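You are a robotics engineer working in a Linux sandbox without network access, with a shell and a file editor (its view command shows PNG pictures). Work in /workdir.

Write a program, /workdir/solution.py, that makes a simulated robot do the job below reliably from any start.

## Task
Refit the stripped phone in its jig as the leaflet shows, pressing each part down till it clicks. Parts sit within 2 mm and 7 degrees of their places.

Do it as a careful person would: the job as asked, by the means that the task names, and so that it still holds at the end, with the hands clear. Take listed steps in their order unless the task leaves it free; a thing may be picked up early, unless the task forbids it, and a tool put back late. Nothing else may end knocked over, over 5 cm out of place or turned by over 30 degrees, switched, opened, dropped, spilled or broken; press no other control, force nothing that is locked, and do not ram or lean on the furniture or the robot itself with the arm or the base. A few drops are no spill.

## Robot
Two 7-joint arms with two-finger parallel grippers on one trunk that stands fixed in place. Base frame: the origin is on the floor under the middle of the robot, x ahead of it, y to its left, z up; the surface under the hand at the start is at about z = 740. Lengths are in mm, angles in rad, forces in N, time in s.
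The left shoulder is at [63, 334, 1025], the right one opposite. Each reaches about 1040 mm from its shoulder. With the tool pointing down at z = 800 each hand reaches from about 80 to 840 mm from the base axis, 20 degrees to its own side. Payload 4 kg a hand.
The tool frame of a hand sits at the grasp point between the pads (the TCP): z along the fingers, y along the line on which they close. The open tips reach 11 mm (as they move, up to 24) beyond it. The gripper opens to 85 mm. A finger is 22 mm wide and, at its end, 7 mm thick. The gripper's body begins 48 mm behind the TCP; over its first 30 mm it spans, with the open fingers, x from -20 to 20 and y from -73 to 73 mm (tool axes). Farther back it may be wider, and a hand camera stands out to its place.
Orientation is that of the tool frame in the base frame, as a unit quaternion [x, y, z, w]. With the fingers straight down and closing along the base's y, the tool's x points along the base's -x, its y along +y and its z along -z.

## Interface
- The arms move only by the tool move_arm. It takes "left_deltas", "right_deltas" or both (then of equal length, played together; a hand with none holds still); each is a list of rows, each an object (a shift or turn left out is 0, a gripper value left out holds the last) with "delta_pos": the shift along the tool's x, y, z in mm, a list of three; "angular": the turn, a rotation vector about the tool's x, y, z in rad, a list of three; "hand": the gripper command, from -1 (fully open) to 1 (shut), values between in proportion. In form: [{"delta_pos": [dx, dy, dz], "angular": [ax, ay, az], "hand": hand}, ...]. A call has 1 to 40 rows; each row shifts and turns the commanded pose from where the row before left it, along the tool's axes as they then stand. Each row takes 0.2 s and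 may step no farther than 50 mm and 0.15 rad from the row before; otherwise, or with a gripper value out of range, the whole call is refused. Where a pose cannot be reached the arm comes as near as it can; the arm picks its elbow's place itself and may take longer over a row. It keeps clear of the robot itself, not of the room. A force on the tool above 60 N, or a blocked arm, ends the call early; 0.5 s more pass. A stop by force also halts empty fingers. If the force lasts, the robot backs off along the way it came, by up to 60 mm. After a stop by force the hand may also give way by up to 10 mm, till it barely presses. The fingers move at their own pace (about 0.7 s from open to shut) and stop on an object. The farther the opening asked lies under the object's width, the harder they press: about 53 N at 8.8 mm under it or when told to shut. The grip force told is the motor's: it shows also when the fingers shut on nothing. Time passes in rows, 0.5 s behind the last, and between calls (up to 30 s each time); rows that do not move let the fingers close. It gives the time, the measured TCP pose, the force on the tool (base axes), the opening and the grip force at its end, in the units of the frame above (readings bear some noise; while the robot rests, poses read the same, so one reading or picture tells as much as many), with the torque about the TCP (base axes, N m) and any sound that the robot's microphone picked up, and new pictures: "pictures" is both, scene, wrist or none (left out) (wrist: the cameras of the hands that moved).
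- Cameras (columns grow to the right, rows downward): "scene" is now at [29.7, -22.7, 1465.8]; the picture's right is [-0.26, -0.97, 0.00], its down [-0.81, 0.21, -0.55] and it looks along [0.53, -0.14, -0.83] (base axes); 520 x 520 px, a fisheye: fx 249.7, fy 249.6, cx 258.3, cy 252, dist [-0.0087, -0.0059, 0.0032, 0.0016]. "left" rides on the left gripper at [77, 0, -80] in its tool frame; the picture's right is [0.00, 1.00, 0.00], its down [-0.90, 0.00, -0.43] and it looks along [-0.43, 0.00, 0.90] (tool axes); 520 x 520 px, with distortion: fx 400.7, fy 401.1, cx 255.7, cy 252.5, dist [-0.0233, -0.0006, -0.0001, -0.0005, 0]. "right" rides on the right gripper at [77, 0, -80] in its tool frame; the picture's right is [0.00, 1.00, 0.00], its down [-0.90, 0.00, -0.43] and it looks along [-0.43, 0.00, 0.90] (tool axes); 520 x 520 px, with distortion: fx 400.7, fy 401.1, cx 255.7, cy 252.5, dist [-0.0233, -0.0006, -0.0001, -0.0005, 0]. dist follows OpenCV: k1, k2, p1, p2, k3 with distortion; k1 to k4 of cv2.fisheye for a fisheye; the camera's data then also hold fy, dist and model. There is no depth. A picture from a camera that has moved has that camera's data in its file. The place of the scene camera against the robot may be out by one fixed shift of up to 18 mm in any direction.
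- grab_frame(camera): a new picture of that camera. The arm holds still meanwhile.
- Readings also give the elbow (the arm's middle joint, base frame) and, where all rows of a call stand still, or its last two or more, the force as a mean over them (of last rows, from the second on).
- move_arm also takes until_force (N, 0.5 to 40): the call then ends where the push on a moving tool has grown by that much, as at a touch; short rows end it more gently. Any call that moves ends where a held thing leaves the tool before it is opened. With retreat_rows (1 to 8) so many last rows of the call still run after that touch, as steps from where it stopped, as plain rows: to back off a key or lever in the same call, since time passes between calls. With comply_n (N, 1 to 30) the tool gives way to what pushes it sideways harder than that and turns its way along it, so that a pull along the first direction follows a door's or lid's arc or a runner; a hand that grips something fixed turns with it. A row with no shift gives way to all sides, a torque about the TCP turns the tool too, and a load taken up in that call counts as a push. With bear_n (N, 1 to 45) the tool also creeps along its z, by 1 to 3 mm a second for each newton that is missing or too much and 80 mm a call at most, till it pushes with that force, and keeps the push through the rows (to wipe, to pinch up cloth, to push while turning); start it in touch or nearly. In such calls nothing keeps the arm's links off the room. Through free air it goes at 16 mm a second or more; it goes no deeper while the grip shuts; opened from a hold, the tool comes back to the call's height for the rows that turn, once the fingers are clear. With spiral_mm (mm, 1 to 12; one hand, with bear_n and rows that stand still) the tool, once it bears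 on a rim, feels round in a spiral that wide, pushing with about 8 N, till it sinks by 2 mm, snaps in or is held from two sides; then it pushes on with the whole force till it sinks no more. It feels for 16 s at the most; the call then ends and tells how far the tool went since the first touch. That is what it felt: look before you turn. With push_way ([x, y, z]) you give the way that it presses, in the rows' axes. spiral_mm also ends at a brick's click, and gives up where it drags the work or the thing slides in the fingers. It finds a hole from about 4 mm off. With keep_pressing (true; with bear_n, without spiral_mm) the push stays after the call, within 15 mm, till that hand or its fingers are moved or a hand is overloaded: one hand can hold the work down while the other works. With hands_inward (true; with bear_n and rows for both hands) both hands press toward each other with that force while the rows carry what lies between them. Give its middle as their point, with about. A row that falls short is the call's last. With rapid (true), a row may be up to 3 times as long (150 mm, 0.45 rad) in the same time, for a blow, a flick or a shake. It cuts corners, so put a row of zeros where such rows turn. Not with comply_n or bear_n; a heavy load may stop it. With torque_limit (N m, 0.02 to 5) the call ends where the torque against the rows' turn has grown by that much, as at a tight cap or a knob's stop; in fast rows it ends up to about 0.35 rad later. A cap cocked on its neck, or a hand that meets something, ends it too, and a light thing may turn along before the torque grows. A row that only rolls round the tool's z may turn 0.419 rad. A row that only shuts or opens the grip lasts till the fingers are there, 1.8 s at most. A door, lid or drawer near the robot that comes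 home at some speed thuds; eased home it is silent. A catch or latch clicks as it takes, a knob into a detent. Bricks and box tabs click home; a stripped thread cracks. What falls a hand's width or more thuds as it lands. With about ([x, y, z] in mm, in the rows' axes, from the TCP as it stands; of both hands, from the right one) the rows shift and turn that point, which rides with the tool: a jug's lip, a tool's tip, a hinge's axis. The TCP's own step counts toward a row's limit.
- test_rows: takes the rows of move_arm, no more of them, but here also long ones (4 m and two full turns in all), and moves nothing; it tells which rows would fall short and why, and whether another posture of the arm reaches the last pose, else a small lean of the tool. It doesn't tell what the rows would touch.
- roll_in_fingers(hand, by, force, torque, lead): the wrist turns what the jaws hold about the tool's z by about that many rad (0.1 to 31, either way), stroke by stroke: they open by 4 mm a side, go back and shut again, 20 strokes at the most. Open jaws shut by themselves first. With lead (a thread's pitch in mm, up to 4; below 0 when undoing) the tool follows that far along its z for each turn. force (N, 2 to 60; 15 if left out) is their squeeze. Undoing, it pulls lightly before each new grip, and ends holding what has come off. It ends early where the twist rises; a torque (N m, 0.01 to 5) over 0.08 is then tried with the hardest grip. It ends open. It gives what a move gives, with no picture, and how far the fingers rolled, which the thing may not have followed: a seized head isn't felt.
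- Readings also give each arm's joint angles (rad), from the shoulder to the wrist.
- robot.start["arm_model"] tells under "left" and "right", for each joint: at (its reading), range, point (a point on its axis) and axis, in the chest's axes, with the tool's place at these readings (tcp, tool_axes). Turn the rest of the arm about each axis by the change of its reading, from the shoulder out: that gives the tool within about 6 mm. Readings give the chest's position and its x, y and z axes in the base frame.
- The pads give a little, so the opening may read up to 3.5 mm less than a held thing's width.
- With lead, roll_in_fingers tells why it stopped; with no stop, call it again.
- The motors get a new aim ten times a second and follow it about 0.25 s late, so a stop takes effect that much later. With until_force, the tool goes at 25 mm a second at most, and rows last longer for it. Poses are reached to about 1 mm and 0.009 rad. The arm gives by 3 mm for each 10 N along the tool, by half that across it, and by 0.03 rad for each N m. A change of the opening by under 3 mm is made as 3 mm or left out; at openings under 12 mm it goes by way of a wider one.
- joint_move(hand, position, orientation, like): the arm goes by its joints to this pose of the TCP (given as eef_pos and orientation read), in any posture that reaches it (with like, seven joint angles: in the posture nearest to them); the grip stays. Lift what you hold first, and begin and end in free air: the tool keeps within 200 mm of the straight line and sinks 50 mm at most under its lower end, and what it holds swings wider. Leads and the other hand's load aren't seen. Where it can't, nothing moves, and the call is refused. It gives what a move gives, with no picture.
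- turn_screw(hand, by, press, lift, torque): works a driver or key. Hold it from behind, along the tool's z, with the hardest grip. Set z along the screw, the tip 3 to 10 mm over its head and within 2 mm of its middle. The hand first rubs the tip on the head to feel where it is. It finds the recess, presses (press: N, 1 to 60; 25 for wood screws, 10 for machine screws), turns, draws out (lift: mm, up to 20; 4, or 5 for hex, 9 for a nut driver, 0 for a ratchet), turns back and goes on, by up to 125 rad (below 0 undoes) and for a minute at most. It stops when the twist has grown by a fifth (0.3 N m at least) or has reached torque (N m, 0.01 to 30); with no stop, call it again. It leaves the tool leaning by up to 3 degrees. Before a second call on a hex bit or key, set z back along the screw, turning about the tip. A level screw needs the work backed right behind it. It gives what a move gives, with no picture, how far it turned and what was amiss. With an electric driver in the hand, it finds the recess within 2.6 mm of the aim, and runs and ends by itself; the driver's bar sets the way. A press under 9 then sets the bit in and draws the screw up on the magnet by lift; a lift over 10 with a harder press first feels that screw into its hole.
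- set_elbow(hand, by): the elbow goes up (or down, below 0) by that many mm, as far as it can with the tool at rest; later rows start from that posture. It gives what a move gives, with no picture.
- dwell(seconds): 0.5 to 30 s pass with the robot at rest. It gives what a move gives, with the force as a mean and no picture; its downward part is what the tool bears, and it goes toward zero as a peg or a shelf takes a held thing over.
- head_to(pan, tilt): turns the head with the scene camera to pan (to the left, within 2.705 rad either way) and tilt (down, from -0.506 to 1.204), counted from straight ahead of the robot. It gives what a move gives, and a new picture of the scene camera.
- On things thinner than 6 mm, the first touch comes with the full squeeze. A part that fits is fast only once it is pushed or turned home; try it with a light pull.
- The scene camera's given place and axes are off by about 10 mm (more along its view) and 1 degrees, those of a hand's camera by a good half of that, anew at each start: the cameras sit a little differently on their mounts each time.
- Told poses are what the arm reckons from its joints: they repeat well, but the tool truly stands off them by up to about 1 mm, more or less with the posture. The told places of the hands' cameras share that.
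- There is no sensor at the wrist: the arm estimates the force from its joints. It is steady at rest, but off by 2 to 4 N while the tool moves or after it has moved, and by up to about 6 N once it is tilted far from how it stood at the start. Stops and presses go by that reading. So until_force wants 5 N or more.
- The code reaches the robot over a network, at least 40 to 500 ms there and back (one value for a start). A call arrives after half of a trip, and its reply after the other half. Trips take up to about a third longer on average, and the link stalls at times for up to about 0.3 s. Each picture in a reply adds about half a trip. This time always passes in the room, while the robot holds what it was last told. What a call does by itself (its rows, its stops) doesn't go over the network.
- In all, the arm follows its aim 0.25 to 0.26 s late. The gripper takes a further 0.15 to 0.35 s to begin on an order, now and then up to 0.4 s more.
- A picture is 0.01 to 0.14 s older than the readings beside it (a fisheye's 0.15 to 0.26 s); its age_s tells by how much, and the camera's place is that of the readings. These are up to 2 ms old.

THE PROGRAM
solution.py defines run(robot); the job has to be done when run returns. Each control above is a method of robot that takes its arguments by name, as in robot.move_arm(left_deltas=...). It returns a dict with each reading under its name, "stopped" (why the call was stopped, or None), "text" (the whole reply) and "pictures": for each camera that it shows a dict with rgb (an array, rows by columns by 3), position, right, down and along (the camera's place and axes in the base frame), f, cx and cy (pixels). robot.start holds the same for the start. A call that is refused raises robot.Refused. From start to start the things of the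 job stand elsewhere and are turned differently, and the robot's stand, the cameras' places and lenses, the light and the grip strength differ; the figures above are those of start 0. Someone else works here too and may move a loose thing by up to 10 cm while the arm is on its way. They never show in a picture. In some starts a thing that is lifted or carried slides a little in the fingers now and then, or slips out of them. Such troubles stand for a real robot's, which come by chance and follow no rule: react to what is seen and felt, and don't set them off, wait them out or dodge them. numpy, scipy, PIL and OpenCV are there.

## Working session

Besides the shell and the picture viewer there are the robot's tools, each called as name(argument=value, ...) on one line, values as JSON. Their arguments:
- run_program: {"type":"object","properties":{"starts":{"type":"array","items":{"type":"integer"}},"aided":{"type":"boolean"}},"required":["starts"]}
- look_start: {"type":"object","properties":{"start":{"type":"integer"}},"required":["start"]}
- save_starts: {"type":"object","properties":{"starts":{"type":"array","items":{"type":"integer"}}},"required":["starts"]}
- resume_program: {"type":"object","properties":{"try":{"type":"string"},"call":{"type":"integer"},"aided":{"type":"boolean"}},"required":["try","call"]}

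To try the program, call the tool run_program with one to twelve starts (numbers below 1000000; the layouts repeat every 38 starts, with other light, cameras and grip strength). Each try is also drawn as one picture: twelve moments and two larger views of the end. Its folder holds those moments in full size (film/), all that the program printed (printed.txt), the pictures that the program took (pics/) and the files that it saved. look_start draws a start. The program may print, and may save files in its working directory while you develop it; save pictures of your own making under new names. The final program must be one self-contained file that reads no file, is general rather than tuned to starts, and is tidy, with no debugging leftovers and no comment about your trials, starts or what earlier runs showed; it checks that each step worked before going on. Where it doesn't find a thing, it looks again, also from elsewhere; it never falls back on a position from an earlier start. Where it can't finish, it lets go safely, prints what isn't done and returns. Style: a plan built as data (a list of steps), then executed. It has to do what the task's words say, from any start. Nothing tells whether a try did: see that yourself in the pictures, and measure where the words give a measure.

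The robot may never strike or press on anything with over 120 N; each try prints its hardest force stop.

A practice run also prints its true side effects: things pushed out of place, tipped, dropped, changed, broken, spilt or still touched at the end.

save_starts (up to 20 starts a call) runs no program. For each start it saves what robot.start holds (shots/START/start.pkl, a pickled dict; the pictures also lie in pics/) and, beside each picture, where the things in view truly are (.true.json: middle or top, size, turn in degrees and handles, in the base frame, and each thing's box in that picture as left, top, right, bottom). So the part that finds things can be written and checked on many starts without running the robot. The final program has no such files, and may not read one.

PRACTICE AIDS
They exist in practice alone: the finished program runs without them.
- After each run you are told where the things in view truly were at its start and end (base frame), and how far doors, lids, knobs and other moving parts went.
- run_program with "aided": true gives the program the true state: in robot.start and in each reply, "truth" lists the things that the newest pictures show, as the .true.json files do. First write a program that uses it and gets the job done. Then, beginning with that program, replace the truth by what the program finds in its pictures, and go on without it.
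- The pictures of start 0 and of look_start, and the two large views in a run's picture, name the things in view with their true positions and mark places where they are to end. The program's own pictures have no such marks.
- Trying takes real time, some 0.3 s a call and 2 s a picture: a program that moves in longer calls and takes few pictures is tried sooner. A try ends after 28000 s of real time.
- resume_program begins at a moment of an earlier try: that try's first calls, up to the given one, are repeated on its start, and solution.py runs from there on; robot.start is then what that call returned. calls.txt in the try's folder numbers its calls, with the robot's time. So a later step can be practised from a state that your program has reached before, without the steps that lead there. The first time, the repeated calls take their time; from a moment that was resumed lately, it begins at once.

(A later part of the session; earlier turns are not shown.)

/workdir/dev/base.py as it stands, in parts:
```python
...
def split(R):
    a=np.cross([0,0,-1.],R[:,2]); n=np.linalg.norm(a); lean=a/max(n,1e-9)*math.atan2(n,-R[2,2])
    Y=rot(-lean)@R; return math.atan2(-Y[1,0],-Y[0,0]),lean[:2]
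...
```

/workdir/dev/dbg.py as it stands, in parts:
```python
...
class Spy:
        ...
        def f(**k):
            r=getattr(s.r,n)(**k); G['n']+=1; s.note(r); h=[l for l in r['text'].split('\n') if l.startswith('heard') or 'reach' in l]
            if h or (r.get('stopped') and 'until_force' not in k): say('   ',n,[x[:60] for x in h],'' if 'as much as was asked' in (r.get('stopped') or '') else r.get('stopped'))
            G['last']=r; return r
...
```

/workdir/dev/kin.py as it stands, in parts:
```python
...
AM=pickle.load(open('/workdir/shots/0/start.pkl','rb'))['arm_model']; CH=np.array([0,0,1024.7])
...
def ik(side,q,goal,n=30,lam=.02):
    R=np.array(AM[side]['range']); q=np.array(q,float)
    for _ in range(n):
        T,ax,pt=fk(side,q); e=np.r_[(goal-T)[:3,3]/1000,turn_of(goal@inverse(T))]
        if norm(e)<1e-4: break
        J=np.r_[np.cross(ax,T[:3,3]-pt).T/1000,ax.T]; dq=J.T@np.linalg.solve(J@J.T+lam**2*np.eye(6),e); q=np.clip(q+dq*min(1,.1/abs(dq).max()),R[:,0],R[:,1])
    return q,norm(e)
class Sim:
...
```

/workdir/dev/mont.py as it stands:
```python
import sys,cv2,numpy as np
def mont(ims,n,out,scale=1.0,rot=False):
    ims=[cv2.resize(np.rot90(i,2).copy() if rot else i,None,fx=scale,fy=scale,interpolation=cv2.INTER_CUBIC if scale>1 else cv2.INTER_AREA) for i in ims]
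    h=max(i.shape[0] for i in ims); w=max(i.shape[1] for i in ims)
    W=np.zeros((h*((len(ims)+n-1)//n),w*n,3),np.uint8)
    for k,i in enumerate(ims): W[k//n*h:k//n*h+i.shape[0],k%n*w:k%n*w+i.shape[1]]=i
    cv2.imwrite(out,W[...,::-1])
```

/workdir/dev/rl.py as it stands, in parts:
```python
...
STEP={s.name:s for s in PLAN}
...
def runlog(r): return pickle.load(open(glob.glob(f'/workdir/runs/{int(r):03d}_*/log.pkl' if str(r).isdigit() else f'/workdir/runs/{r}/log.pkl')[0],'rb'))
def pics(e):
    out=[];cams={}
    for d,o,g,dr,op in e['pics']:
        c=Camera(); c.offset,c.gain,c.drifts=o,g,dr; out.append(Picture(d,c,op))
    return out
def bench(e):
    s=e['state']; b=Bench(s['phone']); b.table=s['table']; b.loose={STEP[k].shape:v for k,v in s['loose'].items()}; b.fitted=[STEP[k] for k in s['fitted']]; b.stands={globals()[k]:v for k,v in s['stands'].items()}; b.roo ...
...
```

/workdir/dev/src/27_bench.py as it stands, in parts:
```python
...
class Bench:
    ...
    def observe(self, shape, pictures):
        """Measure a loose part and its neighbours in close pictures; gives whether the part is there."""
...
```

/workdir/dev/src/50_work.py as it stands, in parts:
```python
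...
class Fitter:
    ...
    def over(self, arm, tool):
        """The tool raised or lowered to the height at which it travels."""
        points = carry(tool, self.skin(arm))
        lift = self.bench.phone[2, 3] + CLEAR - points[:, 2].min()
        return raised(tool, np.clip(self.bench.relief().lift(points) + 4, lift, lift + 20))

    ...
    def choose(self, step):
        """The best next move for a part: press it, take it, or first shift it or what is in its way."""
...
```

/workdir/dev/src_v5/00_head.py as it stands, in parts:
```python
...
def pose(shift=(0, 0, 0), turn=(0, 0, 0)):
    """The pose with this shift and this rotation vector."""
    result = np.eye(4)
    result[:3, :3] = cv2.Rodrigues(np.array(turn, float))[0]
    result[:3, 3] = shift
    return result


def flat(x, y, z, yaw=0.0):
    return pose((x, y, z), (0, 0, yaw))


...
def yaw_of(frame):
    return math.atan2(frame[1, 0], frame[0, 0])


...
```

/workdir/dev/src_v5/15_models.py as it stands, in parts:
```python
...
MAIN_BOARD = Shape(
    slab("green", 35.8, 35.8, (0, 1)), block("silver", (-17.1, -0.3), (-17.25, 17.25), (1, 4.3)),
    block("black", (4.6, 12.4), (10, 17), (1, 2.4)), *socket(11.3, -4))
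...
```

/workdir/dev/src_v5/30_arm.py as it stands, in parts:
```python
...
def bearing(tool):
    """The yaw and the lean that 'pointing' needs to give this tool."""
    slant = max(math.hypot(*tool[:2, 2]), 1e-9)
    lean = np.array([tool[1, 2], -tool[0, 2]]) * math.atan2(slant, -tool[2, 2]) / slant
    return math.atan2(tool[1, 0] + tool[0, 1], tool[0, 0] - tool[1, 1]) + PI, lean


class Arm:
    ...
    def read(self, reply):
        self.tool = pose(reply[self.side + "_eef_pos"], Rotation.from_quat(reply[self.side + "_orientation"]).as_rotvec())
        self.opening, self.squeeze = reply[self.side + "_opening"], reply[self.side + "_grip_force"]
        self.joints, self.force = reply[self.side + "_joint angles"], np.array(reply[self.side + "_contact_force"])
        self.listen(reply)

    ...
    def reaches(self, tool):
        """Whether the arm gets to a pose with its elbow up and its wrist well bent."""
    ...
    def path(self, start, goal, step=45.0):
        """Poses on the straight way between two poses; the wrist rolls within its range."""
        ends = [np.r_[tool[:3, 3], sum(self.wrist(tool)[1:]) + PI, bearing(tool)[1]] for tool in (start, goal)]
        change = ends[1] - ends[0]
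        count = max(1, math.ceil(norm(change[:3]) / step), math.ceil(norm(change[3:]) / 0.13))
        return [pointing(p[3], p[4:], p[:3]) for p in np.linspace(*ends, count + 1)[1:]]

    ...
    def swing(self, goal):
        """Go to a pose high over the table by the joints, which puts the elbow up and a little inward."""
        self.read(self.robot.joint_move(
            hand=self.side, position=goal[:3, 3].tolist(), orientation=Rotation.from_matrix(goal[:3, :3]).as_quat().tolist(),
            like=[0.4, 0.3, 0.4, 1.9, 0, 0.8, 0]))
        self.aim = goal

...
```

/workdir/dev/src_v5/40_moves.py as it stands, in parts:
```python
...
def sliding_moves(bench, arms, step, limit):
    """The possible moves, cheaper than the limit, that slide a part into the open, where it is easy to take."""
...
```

```bash
cd /workdir; cat dev/pl.sh; dev/pl.sh 038_start238 | cut -c1-210 | head -90
```

```text
#!/bin/bash
# pl.sh dir [pattern to drop]
grep -v "^END\|${2:-XXXX}" /workdir/runs/$1*/printed.txt | sed 's/^[^:]*printed.txt://; s/  */ /g' | cut -c1-165 | uniq
[58] survey 18 pictures
[58] lead ribbon (743.3,-228.7,752.8 y93.2 t0) true(744,-228,752 y-87 t0) 0.76
[58] lead battery (675.0,-202.4,752.8 y-87.0 t0) true(675,-202,752 y-87 t0) 0.63
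[58] lead main board (467.7,232.6,745.8 y118.9 t0) true(467,233,745 y119 t0) 0.71
[58] lead camera clamp (536.6,292.6,752.8 y88.5 t0) true(537,293,752 y-91 t0) 0.91
[58] lead speaker (607.5,-300.6,752.8 y93.3 t0) true(607,-301,752 y-87 t0) 0.86 0.34
[58] lead charging board (513.7,-39.5,740.8 y78.3 t0) true(514,-39,740 y78 t0) 0.60
[58] lead large camera (594.2,186.2,752.8 y-2.0 t0) true(594,186,752 y-91 t0) 0.55 0.38 0.38
[58] lead small camera (722.4,147.2,740.8 y26.8 t0) true(722,147,740 y116 t0) 0.82
[58] lead earpiece (560.6,346.9,740.8 y81.9 t0) true(561,347,740 y82 t0) 0.77
[58] lead buzzer (405.5,-198.7,740.8 y106.2 t0) true(406,-199,740 y-74 t0) 0.64
[58] lead plug guard (439.2,30.5,740.8 y100.3 t0) true(439,31,740 y-80 t0) 0.94 0.49 0.40
[58] choose main board seat left cost 1.79 open 44 w 34.5 put 0 lean 0.00 at [471.9 225. 770.1] yaw 2.08
[66] measure main board 0.70 (467.2,232.7,745.4 y118.8 t0) true(467,233,745 y119 t0) 
[66] choose main board seat left cost 0.99 open 44 w 34.5 put 0 lean 0.00 at [471.5 224.9 770. ] yaw 2.07
[66] MAKE main board seat
[69] feel F6 True miss [-0.28 -0.04 6.7 ] z 766.7
[73] grip 30.5 -> 34.8 16.0N z 769.4
[75] move_arm [] stopped in row 10 (left hand): the held thing left the tool; the commanded pose is now the measured one
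main board: the left arm: stopped in row 10 (left hand): the held thing left the tool; the commanded pose is now the measured one
[77] after true(512,160,745 y173 t0) (522.4,149.1,747.8 y-176.3 t0)
[77] choose main board seat left cost 1.23 open 44 w 34.5 put 0 lean 0.00 at [531.1 149.7 772.7] yaw -3.08
[83] measure main board 0.69 (512.2,160.4,745.7 y172.9 t0) true(512,160,745 y173 t0) 
[83] choose main board push left cost 25.19 open 35 by [-14. 0.] lean 0.00 at [546.9 159.3 771. ] yaw -3.14
[83] MAKE main board push
[89] feel F6 True miss [ 0.19 0.18 11.59] z 768.6
[90] feel F15 False miss [ 0.79 -0.42 0.2 ] z 768.8
[92] after true(504,160,745 y179 t0) (503.1,160.1,745.8 y172.9 t0)
[92] choose main board push left cost 25.53 open 35 by [ 0. 14.] lean 0.00 at [511.7 129. 771. ] yaw -3.14
[98] measure main board 0.67 (503.6,159.4,745.6 y178.7 t0) true(504,160,745 y179 t0) 
[98] choose main board push left cost 25.53 open 35 by [ 0. 14.] lean 0.00 at [512.3 129.2 771. ] yaw -3.14
[98] MAKE main board push
[103] feel F15 False miss [ 0.06 -0.32 0.61] z 771.6
[105] after true(504,159,745 y179 t0) (503.7,169.1,745.8 y178.7 t0)
[105] choose main board push left cost 27.01 open 35 by [-14. 0.] lean 0.00 at [532.4 168.9 771. ] yaw 1.57
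[111] measure main board 0.70 (503.6,159.5,744.9 y178.8 t0) true(504,159,745 y179 t0) 
[111] choose main board push left cost 25.94 open 35 by [ 10. -10.] lean 0.20 at [486.9 181.7 772.7] yaw 0.79
[117] measure main board 0.72 (503.6,159.3,744.7 y178.9 t0) true(504,159,745 y179 t0) 
[117] choose main board push left cost 25.56 open 35 by [ 10. -10.] lean 0.20 at [486.6 181.8 772.7] yaw 0.79
[117] MAKE main board push
[124] feel F6 True miss [-0.23 0.14 11.59] z 770.3
[125] feel F15 False miss [-0.03 0.24 0.2 ] z 770.5
[127] after true(509,153,740 y179 t12) (510.4,152.4,745.6 y178.9 t0)
[127] choose main board push left cost 25.76 open 35 by [-10. 10.] lean 0.00 at [543.1 128.2 770.8] yaw 2.36
[135] measure main board 0.63 (509.6,153.1,745.0 y179.1 t13) true(509,153,740 y179 t12) 
[135] choose main board drag left cost 5.70 open 35 by [-35. -35.] lean 0.00 at [518.2 152.1 777.1] yaw 2.36
[139] measure main board 0.62 (508.9,154.0,743.0 y179.0 t13) true(509,153,740 y179 t12) 
[139] choose main board drag left cost 5.70 open 35 by [-35. -35.] lean 0.00 at [518.3 152.3 777.7] yaw 2.36
[139] MAKE main board drag
[146] feel F6 True miss [ 0.52 -0.8 9.1 ] z 772.8
[147] feel F25 False miss [-0.03 1.86 -0.1 ] z 769.7
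[148] after true(509,153,740 y179 t12) (474.1,119.9,744.8 y179.0 t13)
[148] choose main board push left cost 4.02 open 35 by [ 13. -13.] lean 0.00 at [450.4 151.3 767. ] yaw 2.36
[156] measure main board 0.64 (509.0,153.2,743.7 y179.6 t11) true(509,153,740 y179 t12) 
[156] choose main board push right cost 6.56 open 35 by [-17. -29.] lean 0.65 at [531.6 188. 772.7] yaw 2.62
[161] move_arm ['right hand out of reach, approached as far as the arm can: r'] None
main board: the right arm: out of reach
[161] choose main board push right cost 5.83 open 35 by [-17. -29.] lean 0.65 at [531.6 188. 772.7] yaw 2.62
[162] move_arm ['right hand out of reach, approached as far as the arm can: r'] None
main board: the right arm: out of reach
[162] choose main board push right cost 5.83 open 35 by [-17. -29.] lean 0.65 at [531.6 188. 772.7] yaw 2.62
[163] move_arm ['right hand out of reach, approached as far as the arm can: r'] None
main board: the right arm: out of reach
[163] choose main board push right cost 5.83 open 35 by [-17. -29.] lean 0.65 at [531.6 188. 772.7] yaw 2.62
[164] move_arm ['right hand out of reach, approached as far as the arm can: r'] None
main board: the right arm: out of reach
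[164] choose main board push right cost 5.83 open 35 by [-17. -29.] lean 0.65 at [531.6 188. 772.7] yaw 2.62
[165] move_arm ['right hand out of reach, approached as far as the arm can: r'] None
main board: the right arm: out of reach
Traceback (most recent call last):
 File "solution.py", line 1877, in run
 try: _run(Spy(robot))
 ~~~~^^^^^^^^^^^^
 File "solution.py", line 1914, in _x
 for n in ('main board','charging board','battery'): f.fit(BY[n])
 ~~~~~^^^^^^^
 File "solution.py", line 1600, in fit
 raise Unfinished(f"the {step.name} could not be " + ("fitted" if step.shape in self.bench.loose else "found"))
<run_path>.Unfinished: the main board could not be fitted
```

```bash
cd /workdir; cat dev/rl.py; cat dev/v_log.py | head -40; cat dev/ed.py; cat dev/kin.py | head -70
```

```text
exec(open('/workdir/dev/lib.py').read())
import time,os
STEP={s.name:s for s in PLAN}
TRUE={'small camera':'small camera','large camera':'large camera','buzzer':'buzzer motor','earpiece':'earpiece','main board':'main board','camera clamp':'camera clamp','speaker':'speaker box','charging board':'charging board','battery':'flat battery pack','ribbon':'ribbon link','plug guard':'plug guard'}
def runlog(r): return pickle.load(open(glob.glob(f'/workdir/runs/{int(r):03d}_*/log.pkl' if str(r).isdigit() else f'/workdir/runs/{r}/log.pkl')[0],'rb'))
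def pics(e):
    out=[];cams={}
    for d,o,g,dr,op in e['pics']:
        c=Camera(); c.offset,c.gain,c.drifts=o,g,dr; out.append(Picture(d,c,op))
    return out
def bench(e):
    s=e['state']; b=Bench(s['phone']); b.table=s['table']; b.loose={STEP[k].shape:v for k,v in s['loose'].items()}; b.fitted=[STEP[k] for k in s['fitted']]; b.stands={globals()[k]:v for k,v in s['stands'].items()}; b.room=Boxes([(0,-900,b.table),(1200,900,1000)]); b.leads={st.shape:[] for st in PLAN}; return b
def tpose(t): return flat(*t['centre'][:2],t['foot_top_z'][0],math.radians(t['yaw']))
def P(p): return f"({p[0,3]:.1f},{p[1,3]:.1f},{p[2,3]:.1f} y{math.degrees(yaw_of(p)):.1f} t{math.degrees(tilt_of(p)):.0f})"
def label(im,t): im=im.copy(); cv2.putText(im,t,(2,12),0,.45,(255,255,0)); return im
def show(ch): return np.clip(ch.rgb,0,255).astype(np.uint8).transpose(1,0,2)[::-1,::-1].copy()
exec(open('/workdir/dev/rl.py').read())
# v_log.py RUN n1 n2 ...: pictures of the log entries nearest to these call numbers, cropped round the part
L=runlog(sys.argv[1]); ims=[]
for a in sys.argv[2:]:
    e=min(L,key=lambda e:abs(e['n']-int(a))); b=bench(e); sh=STEP[e['name']].shape
    for p in pics(e)[-2:]:
        c=b.loose[sh][:3,3] if e['kind']=='observe' else (p.frame@p.camera.fingers@e['held'])[:3,3]
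        u,v=p.pixels(carry(inverse(p.frame),c)); H=int(os.environ.get('H',90))
        im=cv2.getRectSubPix(p.data['rgb'],(2*H,2*H),(float(u),float(v))); im=cv2.resize(im,(320,320),interpolation=cv2.INTER_CUBIC)
        ims.append(label(im,f"{e['n']} {e['kind']} {e['name']}"))
mont(ims,min(4,len(ims)),'/tmp/a.png')
def sub(f,a,b):
    import glob
    p=glob.glob('/workdir/dev/src/'+f+'*')[0]; s=open(p).read(); assert s.count(a)==1,(f,a,s.count(a)); open(p,'w').write(s.replace(a,b))
def between(f,a,b,new):
    import glob
    p=glob.glob('/workdir/dev/src/'+f+'*')[0]; s=open(p).read(); i=s.index(a); j=s.index(b,i) if b else len(s); open(p,'w').write(s[:i]+new+s[j:])
exec(open('/workdir/dev/lib.py').read())
AM=pickle.load(open('/workdir/shots/0/start.pkl','rb'))['arm_model']; CH=np.array([0,0,1024.7])
def fk(side,q):
    m=AM[side]; T=np.eye(4); ax=[];pt=[]
    for a,p,at,v in zip(m['axis'],m['point'],m['at'],q):
        a=np.array(a);p=np.array(p)+CH; ax.append(T[:3,:3]@a); pt.append(carry(T,p)); T=T@pose(p)@pose(turn=a*(v-at))@pose(-p)
    t=pose(np.array(m['tcp'])+CH); t[:3,:3]=np.array(m['tool_axes']).T; u,_,w=np.linalg.svd(t[:3,:3]); t[:3,:3]=u@w
    return T@t,np.array(ax),np.array(pt)
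def ik(side,q,goal,n=30,lam=.02):
    R=np.array(AM[side]['range']); q=np.array(q,float)
    for _ in range(n):
        T,ax,pt=fk(side,q); e=np.r_[(goal-T)[:3,3]/1000,turn_of(goal@inverse(T))]
        if norm(e)<1e-4: break
        J=np.r_[np.cross(ax,T[:3,3]-pt).T/1000,ax.T]; dq=J.T@np.linalg.solve(J@J.T+lam**2*np.eye(6),e); q=np.clip(q+dq*min(1,.1/abs(dq).max()),R[:,0],R[:,1])
    return q,norm(e)
class Sim:
    Refused=Exception
    def __init__(s):
        s.q={k:np.array(AM[k]['at']) for k in AM}; s.cmd={k:fk(k,s.q[k])[0] for k in AM}; s.worst={k:[0,0,9,0] for k in AM}; s.start=s.reply()
    def reply(s,t=''):
        r={'text':t,'stopped':None,'chest position':CH}
        for k in AM:
            T,ax,pt=fk(k,s.q[k]); r.update({k+'_eef_pos':T[:3,3],k+'_orientation':Rotation.from_matrix(T[:3,:3]).as_quat(),k+'_opening':85,k+'_grip_force':0,k+'_joint angles':s.q[k],k+'_elbow':pt[3]})
        return r
    def move_arm(s,**k):
        t=''
        for side in AM:
            for row in k.get(side+'_deltas',[]):
                d=np.r_[row.get('delta_pos',[0,0,0]),row.get('angular',[0,0,0])]
                for _ in range(2):
                    s.cmd[side]=s.cmd[side]@nudge(d/2) if _==0 else c0@nudge(d)
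                    if _==0: c0=s.cmd[side]@inverse(nudge(d/2))
                    s.q[side],e=ik(side,s.q[side],s.cmd[side])
                if e>.01: t='out of reach'
                q=s.q[side]; w=s.worst[side]; s.worst[side]=[max(w[0],abs(fk(side,q)[2][3][1])),max(w[1],abs(q[4])),min(w[2],q[5]),max(w[3],abs(q[6]))]
        return s.reply(t)
    def joint_move(s,hand,position,orientation,like):
        g=pose(position,Rotation.from_quat(orientation).as_rotvec()); s.q[hand]=ik(hand,like,g,300)[0]; s.cmd[hand]=g; return s.reply()
if __name__=='__main__':
    R=Sim(); a=Arm(R,'right'); a.unwind()
    for x,y,roll,lean in [(600,300,0,0),(600,300,2.6,0),(600,300,-2.6,0),(650,-40,-2.0,0),(650,-40,2.75,0),(450,300,0,0),(430,-100,0,0),(430,-100,1.5,0),(765,330,1.5,0),(775,330,0,0),(600,330,0,0),(700,450,0,.4),(700,450,2.5,.4),(700,450,-2.5,.4),(600,300,0,0)]:
        y*=-1; az=math.atan2(y-a.shoulder[1],x-a.shoulder[0]); a.move(pointing(az+PI+roll,lean*np.array([math.sin(az),-math.cos(az)]),(x,y,850))); print(x,y,roll,R.q['right'])
    for shift in (0,1,-1):
        a.unwind(); print('scan',shift)
        for column, side in enumerate((400, 200, 0)):
            for x, forward in ((500, -0.3), (600, 0), (680, 0.35))[::(-1) ** column]:
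                try: a.move(viewing((x - 35 * abs(shift), -a.sign * (side + 60 * shift), 990), forward))
                except Trouble: print('X')
                print(x,side,R.q['right'],fk('right',R.q['right'])[2][3].round())
```

```bash
cd /workdir; H=150 python3 dev/v_log.py 038_start238 83 156; grep -n "" runs/038_start238/calls.txt | sed -n 156,166p | cut -c1-300; cat dev/src/15_models.py | sed -n 1,139p
```

```text
156:156 383.1 s grab_frame
157:157 399.6 s move_arm
158:158 400.4 s joint_move
159:159 402.0 s move_arm
160:160 403.0 s move_arm
161:161 406.5 s move_arm
162:162 413.2 s move_arm
163:163 420.0 s move_arm
164:164 426.8 s move_arm
165:165 433.4 s move_arm
# ---------------------------------------------------------------- the hand

CAMERA_MOUNT = np.array([[0, -0.9025, -0.4308, 77], [1, 0, 0, 0], [0, -0.4308, 0.9025, -80], [0, 0, 0, 1]])


def tip_depth(opening):
    """How far the finger tips reach beyond the TCP: they swing on links 57.5 mm long."""
    return math.sqrt(57.5 ** 2 - (opening / 2 - 5.5) ** 2) - 33.0


@lru_cache(maxsize=None)
def gripper(opening):
    """The fingers and their links, in the tool's frame."""
    half, tip = opening / 2, tip_depth(opening)
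    one = [[(-11, half, tip - 37.5), (11, half + 7, tip)],
           [(-8, half + 7, tip - 37.5), (8, half + 13, tip - 4)],
           [(-19, half - 2, tip - 60), (19, half + 31, tip - 34)]]
    return Boxes(one + [[(low[0], -high[1], low[2]), (high[0], -low[1], high[2])] for low, high in one])


@lru_cache(maxsize=None)
def hand_skin(opening, play):
    """Points on the hand's outside, with the fingers anywhere between this opening and a wider one."""
    narrow, wide = gripper(opening).corners, gripper(opening + play).corners
    swept = np.stack([np.minimum(narrow, wide)[:, 0], np.maximum(narrow, wide)[:, 1]], 1)
    pads = Boxes(swept[[0, 1, 3, 4]]).skin(2.5)
    body = Boxes([*swept[[2, 5]], [(-20, -68, -80), (20, 68, -48)], [(-52, -45, -120), (45, 45, -48)],
                  [(40, -22, -115), (97, 22, -70)], [(-48, -48, -260), (85, 48, -120)]])
    return np.r_[pads[pads[:, 2] > tip_depth(opening) - 11], body.skin(16)]


class Fingers:
    """The outline of the finger pads against the table, as the hand's camera sees it."""
    solids = Boxes([])

    def __init__(self, opening):
        half, tip = opening / 2, tip_depth(opening)
        rows = []
        for side in (-1, 1):
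            rows += [(-10.6, side * half, z, 0, 0, side) for z in np.arange(tip - 26, tip - 5)]
            rows += [(x, side * half, tip, side, 0, 0) for x in np.arange(-6, 7)]
            rows += [(10.2, side * (half + y), tip - 1.3, 0, 1, 0) for y in np.arange(1.5, 5.6, 0.4)]
        rows = np.array(rows, float)
        self.edges = rows[:, :3], rows[:, 3:], np.ones(len(rows)), np.full((len(rows), 3), 0.58)


# ---------------------------------------------------------------- the things

# Each colour as it looks in full light, with the ranges of its brightness and of its saturation.
COLOURS = {
    "mat": ((100, 135, 115), (85, 145), (0.16, 0.23)), "grey": ((150, 150, 153), (105, 170), (0, 0.02)),
    "beige": ((186, 173, 130), (110, 190), (0.17, 0.28)), "paper": ((195, 198, 178), (150, 225), (0.05, 0.1)),
    "floor": ((115, 115, 118), (90, 170), (0, 0.02)), "tape": ((182, 182, 166), (150, 240), (0.04, 0.1)),
    "copper": ((175, 110, 65), (80, 170), (0.3, 0.6)), "pink": ((195, 140, 150), (120, 200), (0.15, 0.27)),
    "gold": ((200, 182, 105), (100, 230), (0.18, 0.6)), "red": ((165, 76, 68), (60, 150), (0.3, 1.0)),
    "black": ((56, 57, 59), (15, 85), (0, 0.05)), "silver": ((195, 195, 194), (115, 300), (0, 0.03)),
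    "teal": ((55, 127, 127), (70, 170), (0.25, 0.6)), "purple": ((118, 85, 166), (85, 170), (0.22, 0.45)),
    "green": ((48, 103, 62), (45, 160), (0.3, 0.7)), "blue": ((58, 85, 135), (55, 210), (0.25, 0.8)),
    "yellow": ((200, 162, 58), (85, 235), (0.45, 1.05)), "orange": ((215, 122, 52), (90, 190), (0.42, 1.05)),
}


def contacts(x, y):
    return [block("gold", span(x + side * 1.38, 1.85), span(y, 3.2), 0) for side in (-1, 1)]


def border(colour, x, y, width, z):
    """Four marks that run round a rectangle's middle, x and y from it, and leave out its corners."""
    return ([block(colour, (-71, 71), span(side * (y + width / 2), width), z) for side in (-1, 1)]
            + [block(colour, span(side * (x + width / 2), width), (-30, 30), z) for side in (-1, 1)])


PHONE = Shape(
    block("floor", (-75, 75), (-34, 34), 0), *border("red", 80.5, 39.5, 6, -0.5),
    *border("silver", 76.8, 35.8, 1.2, 2.2), *border("black", 78, 37, 1.5, 2.2),
    block("tape", (-18, 36), (10.4, 19.6), 0), block("tape", (-18, 36), (-19.6, -10.4), 0),
    block("copper", (-60.8, -38.6), (-29, -1), 0), block("pink", (-57.3, -48.1), (-16.7, -7.5), 0),
    *contacts(-60, 22), *contacts(-43, 22), *contacts(-70.5, -13), *contacts(60, 21.5), *contacts(60, 3), *contacts(60, -19),
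    rounding=1.5, grounds=("mat",))


def slab(colour, length, width, z):
    return block(colour, span(0, length), span(0, width), z)


def socket(x, y):
    """The black walls round a plug's place on a board."""
    return ([block("black", span(x + side * 4.2, 0.7), span(y, 14), (1, 2.3)) for side in (-1, 1)]
            + [block("black", span(x, 7.7), span(y + side * 6.65, 0.7), (1, 2.3)) for side in (-1, 1)]
            + [block("gold", span(x, 1.8), span(y, 9.6), 1.3)])


def pedestals(colour, *spots):
    return [block(colour, span(x, length), span(y, width), (5, 12)) for x, y, length, width in spots]


GREY_BOARD = Shape(
    slab("grey", 180, 170, (0, 5)),
    *pedestals("grey", (-60.3, 55, 7, 15), (0, 55, 10, 10), (60, 55, 12, 12), (-45, -5, 26, 14), (50, -25, 30, 30), (-45, -60, 9, 19)),
    rounding=10, grounds=("mat",))
BEIGE_BOARD = Shape(
    slab("beige", 190, 210, (0, 5)),
    *pedestals("beige", (-70, -60, 15, 8), (-5, -55, 22, 22), (65, -55, 20, 16), (-30, 18, 56, 46), (-44, 85, 7, 8.5), (44, 85, 7, 8.5)),
    rounding=10, grounds=("mat",))

JIG = Shape(
    slab("black", 234, 24, (-20, -15.5)), slab("black", 190, 99, (-20, -4)), slab("red", 174, 92, (-4, 0)),
    *[block("silver", span(side * 107, 9), (-4.5, 4.5), (-16, -13)) for side in (-1, 1)],
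    *[block("silver", (-78, 78), span(side * 36.2, 1.6), (0, 2.2)) for side in (-1, 1)],
    *[block("silver", span(side * 77.2, 1.6), (-37, 37), (0, 2.2)) for side in (-1, 1)],
    *[block("gold", span(x, 4), span(22, 4), (0, 9)) for x in (-72.4, -32)])
LEAFLET_FOOT = Shape(block("paper", (-210, 210), (0, 12), (0, 1)), grounds=("mat",))
LEAFLET = Shape(*[block("paper", (-213, 213), (0.51 * z - 5, 200), (z, z + 6)) for z in range(0, 270, 6)])

SMALL_CAMERA = Shape(slab("teal", 11.7, 11.7, (0, 4.8)), disc("black", 0, 0, 4.35, 5.3), symmetry=4)
LARGE_CAMERA = Shape(slab("silver", 14.5, 14.5, (0, 5.6)), disc("black", 0, 0, 5.35, 6.3), symmetry=4)
BUZZER = Shape(slab("silver", 17.8, 8.8, (0, 4.8)), slab("purple", 12.3, 6.8, 4.9), symmetry=2)
EARPIECE = Shape(slab("red", 6.9, 17.8, (0, 4.8)), slab("black", 3.6, 12.8, 5), rounding=1.2, symmetry=2)
MAIN_BOARD = Shape(
    slab("green", 35.8, 35.8, (0, 1)), block("silver", (-17.1, -0.3), (-17.25, 17.25), (1, 4.3)),
    block("black", (4.6, 12.4), (10, 17), (1, 2.4)), *socket(11.3, -4))
CLAMP = Shape(
    *[block("yellow", (-16.85, 16.85), span(side * 8.3, 0.8), (0, 5.2)) for side in (-1, 1)],
    *[block("yellow", (-16.85, 16.85), span(side * 6.9, 2), (4.4, 5.2)) for side in (-1, 1)],
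    *[block("yellow", span(side * 15.42, 2.86), (-5.9, 5.9), (4.4, 5.2)) for side in (-1, 1)],
    *[disc("yellow", side * 20.25, 0, 3.4, (4.4, 5.2)) for side in (-1, 1)], symmetry=2)
SPEAKER = Shape(slab("black", 23.8, 19.8, (0, 5.4)), slab("silver", 16.2, 12.1, 5.7), rounding=1.2, symmetry=2)
CHARGING_BOARD = Shape(
    slab("blue", 26, 26, (0, 1)), block("black", (1.8, 12.7), (8.6, 12.7), (1, 4.2)),
    block("black", (1.8, 12.7), (-12.7, -4.7), (1, 4.2)), block("silver", (4.1, 12.6), (-1.3, 6.9), (1, 4.3)), *socket(-5.8, 0))
BATTERY = Shape(
    slab("black", 63.3, 53.6, (0, 5)), block("yellow", (-31.4, -21.2), (-26.1, 26.1), 5),
    block("silver", (6.1, 28.8), (-23, -14), 5))
RIBBON = Shape(
    slab("orange", 81.4, 11.1, (4, 4.5)), *[block("black", span(side * 44.1, 6.8), (-5.9, 5.9), (0, 4.3)) for side in (-1, 1)],
    *[block("silver", span(side * 44.1, 6.1), (-5.45, 5.45), 4.5) for side in (-1, 1)], symmetry=2)
PLUG_GUARD = Shape(
    *[block("silver", (-5.5, 5.5), span(side * 8.85, 0.8), (0, 4.6)) for side in (-1, 1)], slab("silver", 11, 18.5, (4.6, 5.2)),
    *[disc("black", 0, y, 0.8, 5.2) for y in (-5, 0, 5)], symmetry=2)
```

View /tmp/a.png

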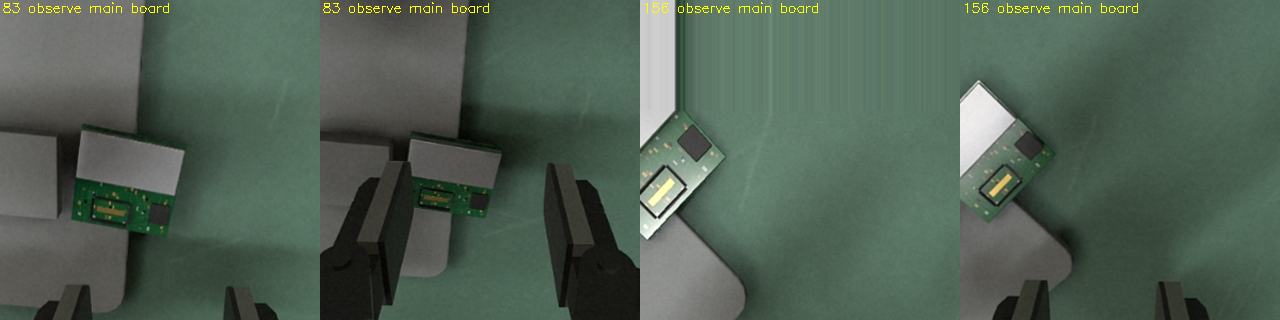

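```bash
cd /workdir; cat dev/lib.py | head -20; cat > /tmp/k1.py <<'E'
src=open('/workdir/dev/kin.py').read().split("if __name__")[0]; exec(src)
exec(open('/workdir/dev/rl.py').read().split('\n',1)[1])
_r=Sim.reply
def reply(s,t=''):
    r=_r(s,t)
    for k in AM: r[k+'_contact_force']=[0,0,0]
    return r
Sim.reply=reply
L=runlog('038_start238'); e=[e for e in L if e['n']==156][0]; b=bench(e)
R=Sim(); f=Fitter(R); f.bench=b
for a in f.arms: a.swing(a.rest)
b.observe(MAIN_BOARD,pics(e)); st=STEP['main board']
for m in sorted(sliding_moves(b,f.arms,st,math.inf),key=lambda m:m.cost)[:6]: print(m.cost,m.kind,m.arm.side,m.tool[:3,3].round(),bearing(m.tool),m.shift)
m=f.choose(st); print(m.kind,m.arm.side,m.tool[:3,3],bearing(m.tool))
arm=m.arm; over=f.over(arm,m.tool)
for w in arm.path(arm.aim,pose(flat(0,0,0,yaw_of(over))[:3,:3]@(-50,0,0))@over):
    q,err=ik(arm.side,R.q[arm.side],w); R.q[arm.side]=q; print(w[:3,3].round(),arm.reaches(w),q.round(2),round(err,3))
print(np.array(AM['right']['range']))
E
python3 /tmp/k1.py
```

```text
import glob,pickle,sys
sys.path.insert(0,'/workdir/dev')
from mont import mont
for _f in sorted(glob.glob('/workdir/dev/src/*.py')): exec(compile(open(_f).read(),_f,'exec'))
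np.set_printoptions(precision=2,suppress=True,linewidth=200)
def ortho(pic,frame,w,h,s,z=0):
    u=(np.arange(int(w*s))+.5)/s-w/2; v=h/2-(np.arange(int(h*s))+.5)/s
    X=np.stack([*np.meshgrid(u,v),np.full((len(v),len(u)),z)],-1)
    m=pic.pixels(carry(inverse(pic.frame)@frame,X)).astype(np.float32)
    return cv2.remap(pic.data['rgb'],m,None,cv2.INTER_CUBIC)
def ticks(o,w,h,S,st=5):
    o=o.copy()
    for u in range(-200,200,st):
        x=int((u+w/2)*S); y=int((h/2-u)*S)
        if 0<=x<o.shape[1]: cv2.line(o,(x,0),(x,6),(0,255,255),1); cv2.putText(o,str(u),(x-8,17),0,.35,(0,255,255))
        if 0<=y<o.shape[0]: cv2.line(o,(0,y),(6,y),(0,255,255),1); cv2.putText(o,str(u),(8,y+4),0,.35,(0,255,255))
    return o
def overlay(pic,shape,seen,half=60,S=4,gamma=.8,dots=True):
    P=shape.edges[0]; c=pic.pixels(carry(seen,P.mean(0)))
    M=np.array([[S,0,S*(half-c[0])],[0,S,S*(half-c[1])]],float)
5.698477672306746 push left [541. 176. 772.] (2.6179938779914944, array([-0.05, -0.09])) [-17.   -29.44   0.  ]
5.798477672306746 push left [540. 179. 773.] (2.6179938779914944, array([-0.1 , -0.17])) [-17.   -29.44   0.  ]
5.898477672306746 push left [541. 183. 772.] (2.6179938779914944, array([-0.05, -0.09])) [-17.   -29.44   0.  ]
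5.9882049828373365 push left [542. 168. 772.] (2.6179938779914944, array([-0.05, -0.09])) [-17.   -29.44   0.  ]
6.088204982837337 push left [539. 170. 773.] (2.6179938779914944, array([-0.1 , -0.17])) [-17.   -29.44   0.  ]
6.105904798269991 drag left [518. 152. 776.] (3.141592653589793, array([ 0., -0.])) [-35.36 -35.36   0.  ]
push left [541.08 175.55 771.99] (2.6179938779914944, array([-0.05, -0.09]))
[416. 308. 939.] True [ 0.34  0.24  0.36  1.97 -0.11  0.93  0.16] 0.0
[433. 287. 909.] True [ 0.35  0.32  0.32  1.99 -0.15  0.83  0.23] 0.0
[449. 265. 878.] True [ 0.35  0.4   0.27  1.99 -0.19  0.73  0.29] 0.0
[465. 244. 848.] True [ 0.35  0.48  0.22  1.98 -0.21  0.64  0.36] 0.0
[481. 222. 817.] True [ 0.36  0.57  0.18  1.95 -0.23  0.56  0.41] 0.0
[498. 201. 787.] True [ 0.36  0.65  0.13  1.92 -0.23  0.49  0.46] 0.0
[[-3.05  3.05]
 [-2.2   2.2 ]
 [-3.05  3.05]
 [ 0.03  2.53]
 [-3.05  3.05]
 [-2.04  2.04]
 [-3.05  3.05]]
```

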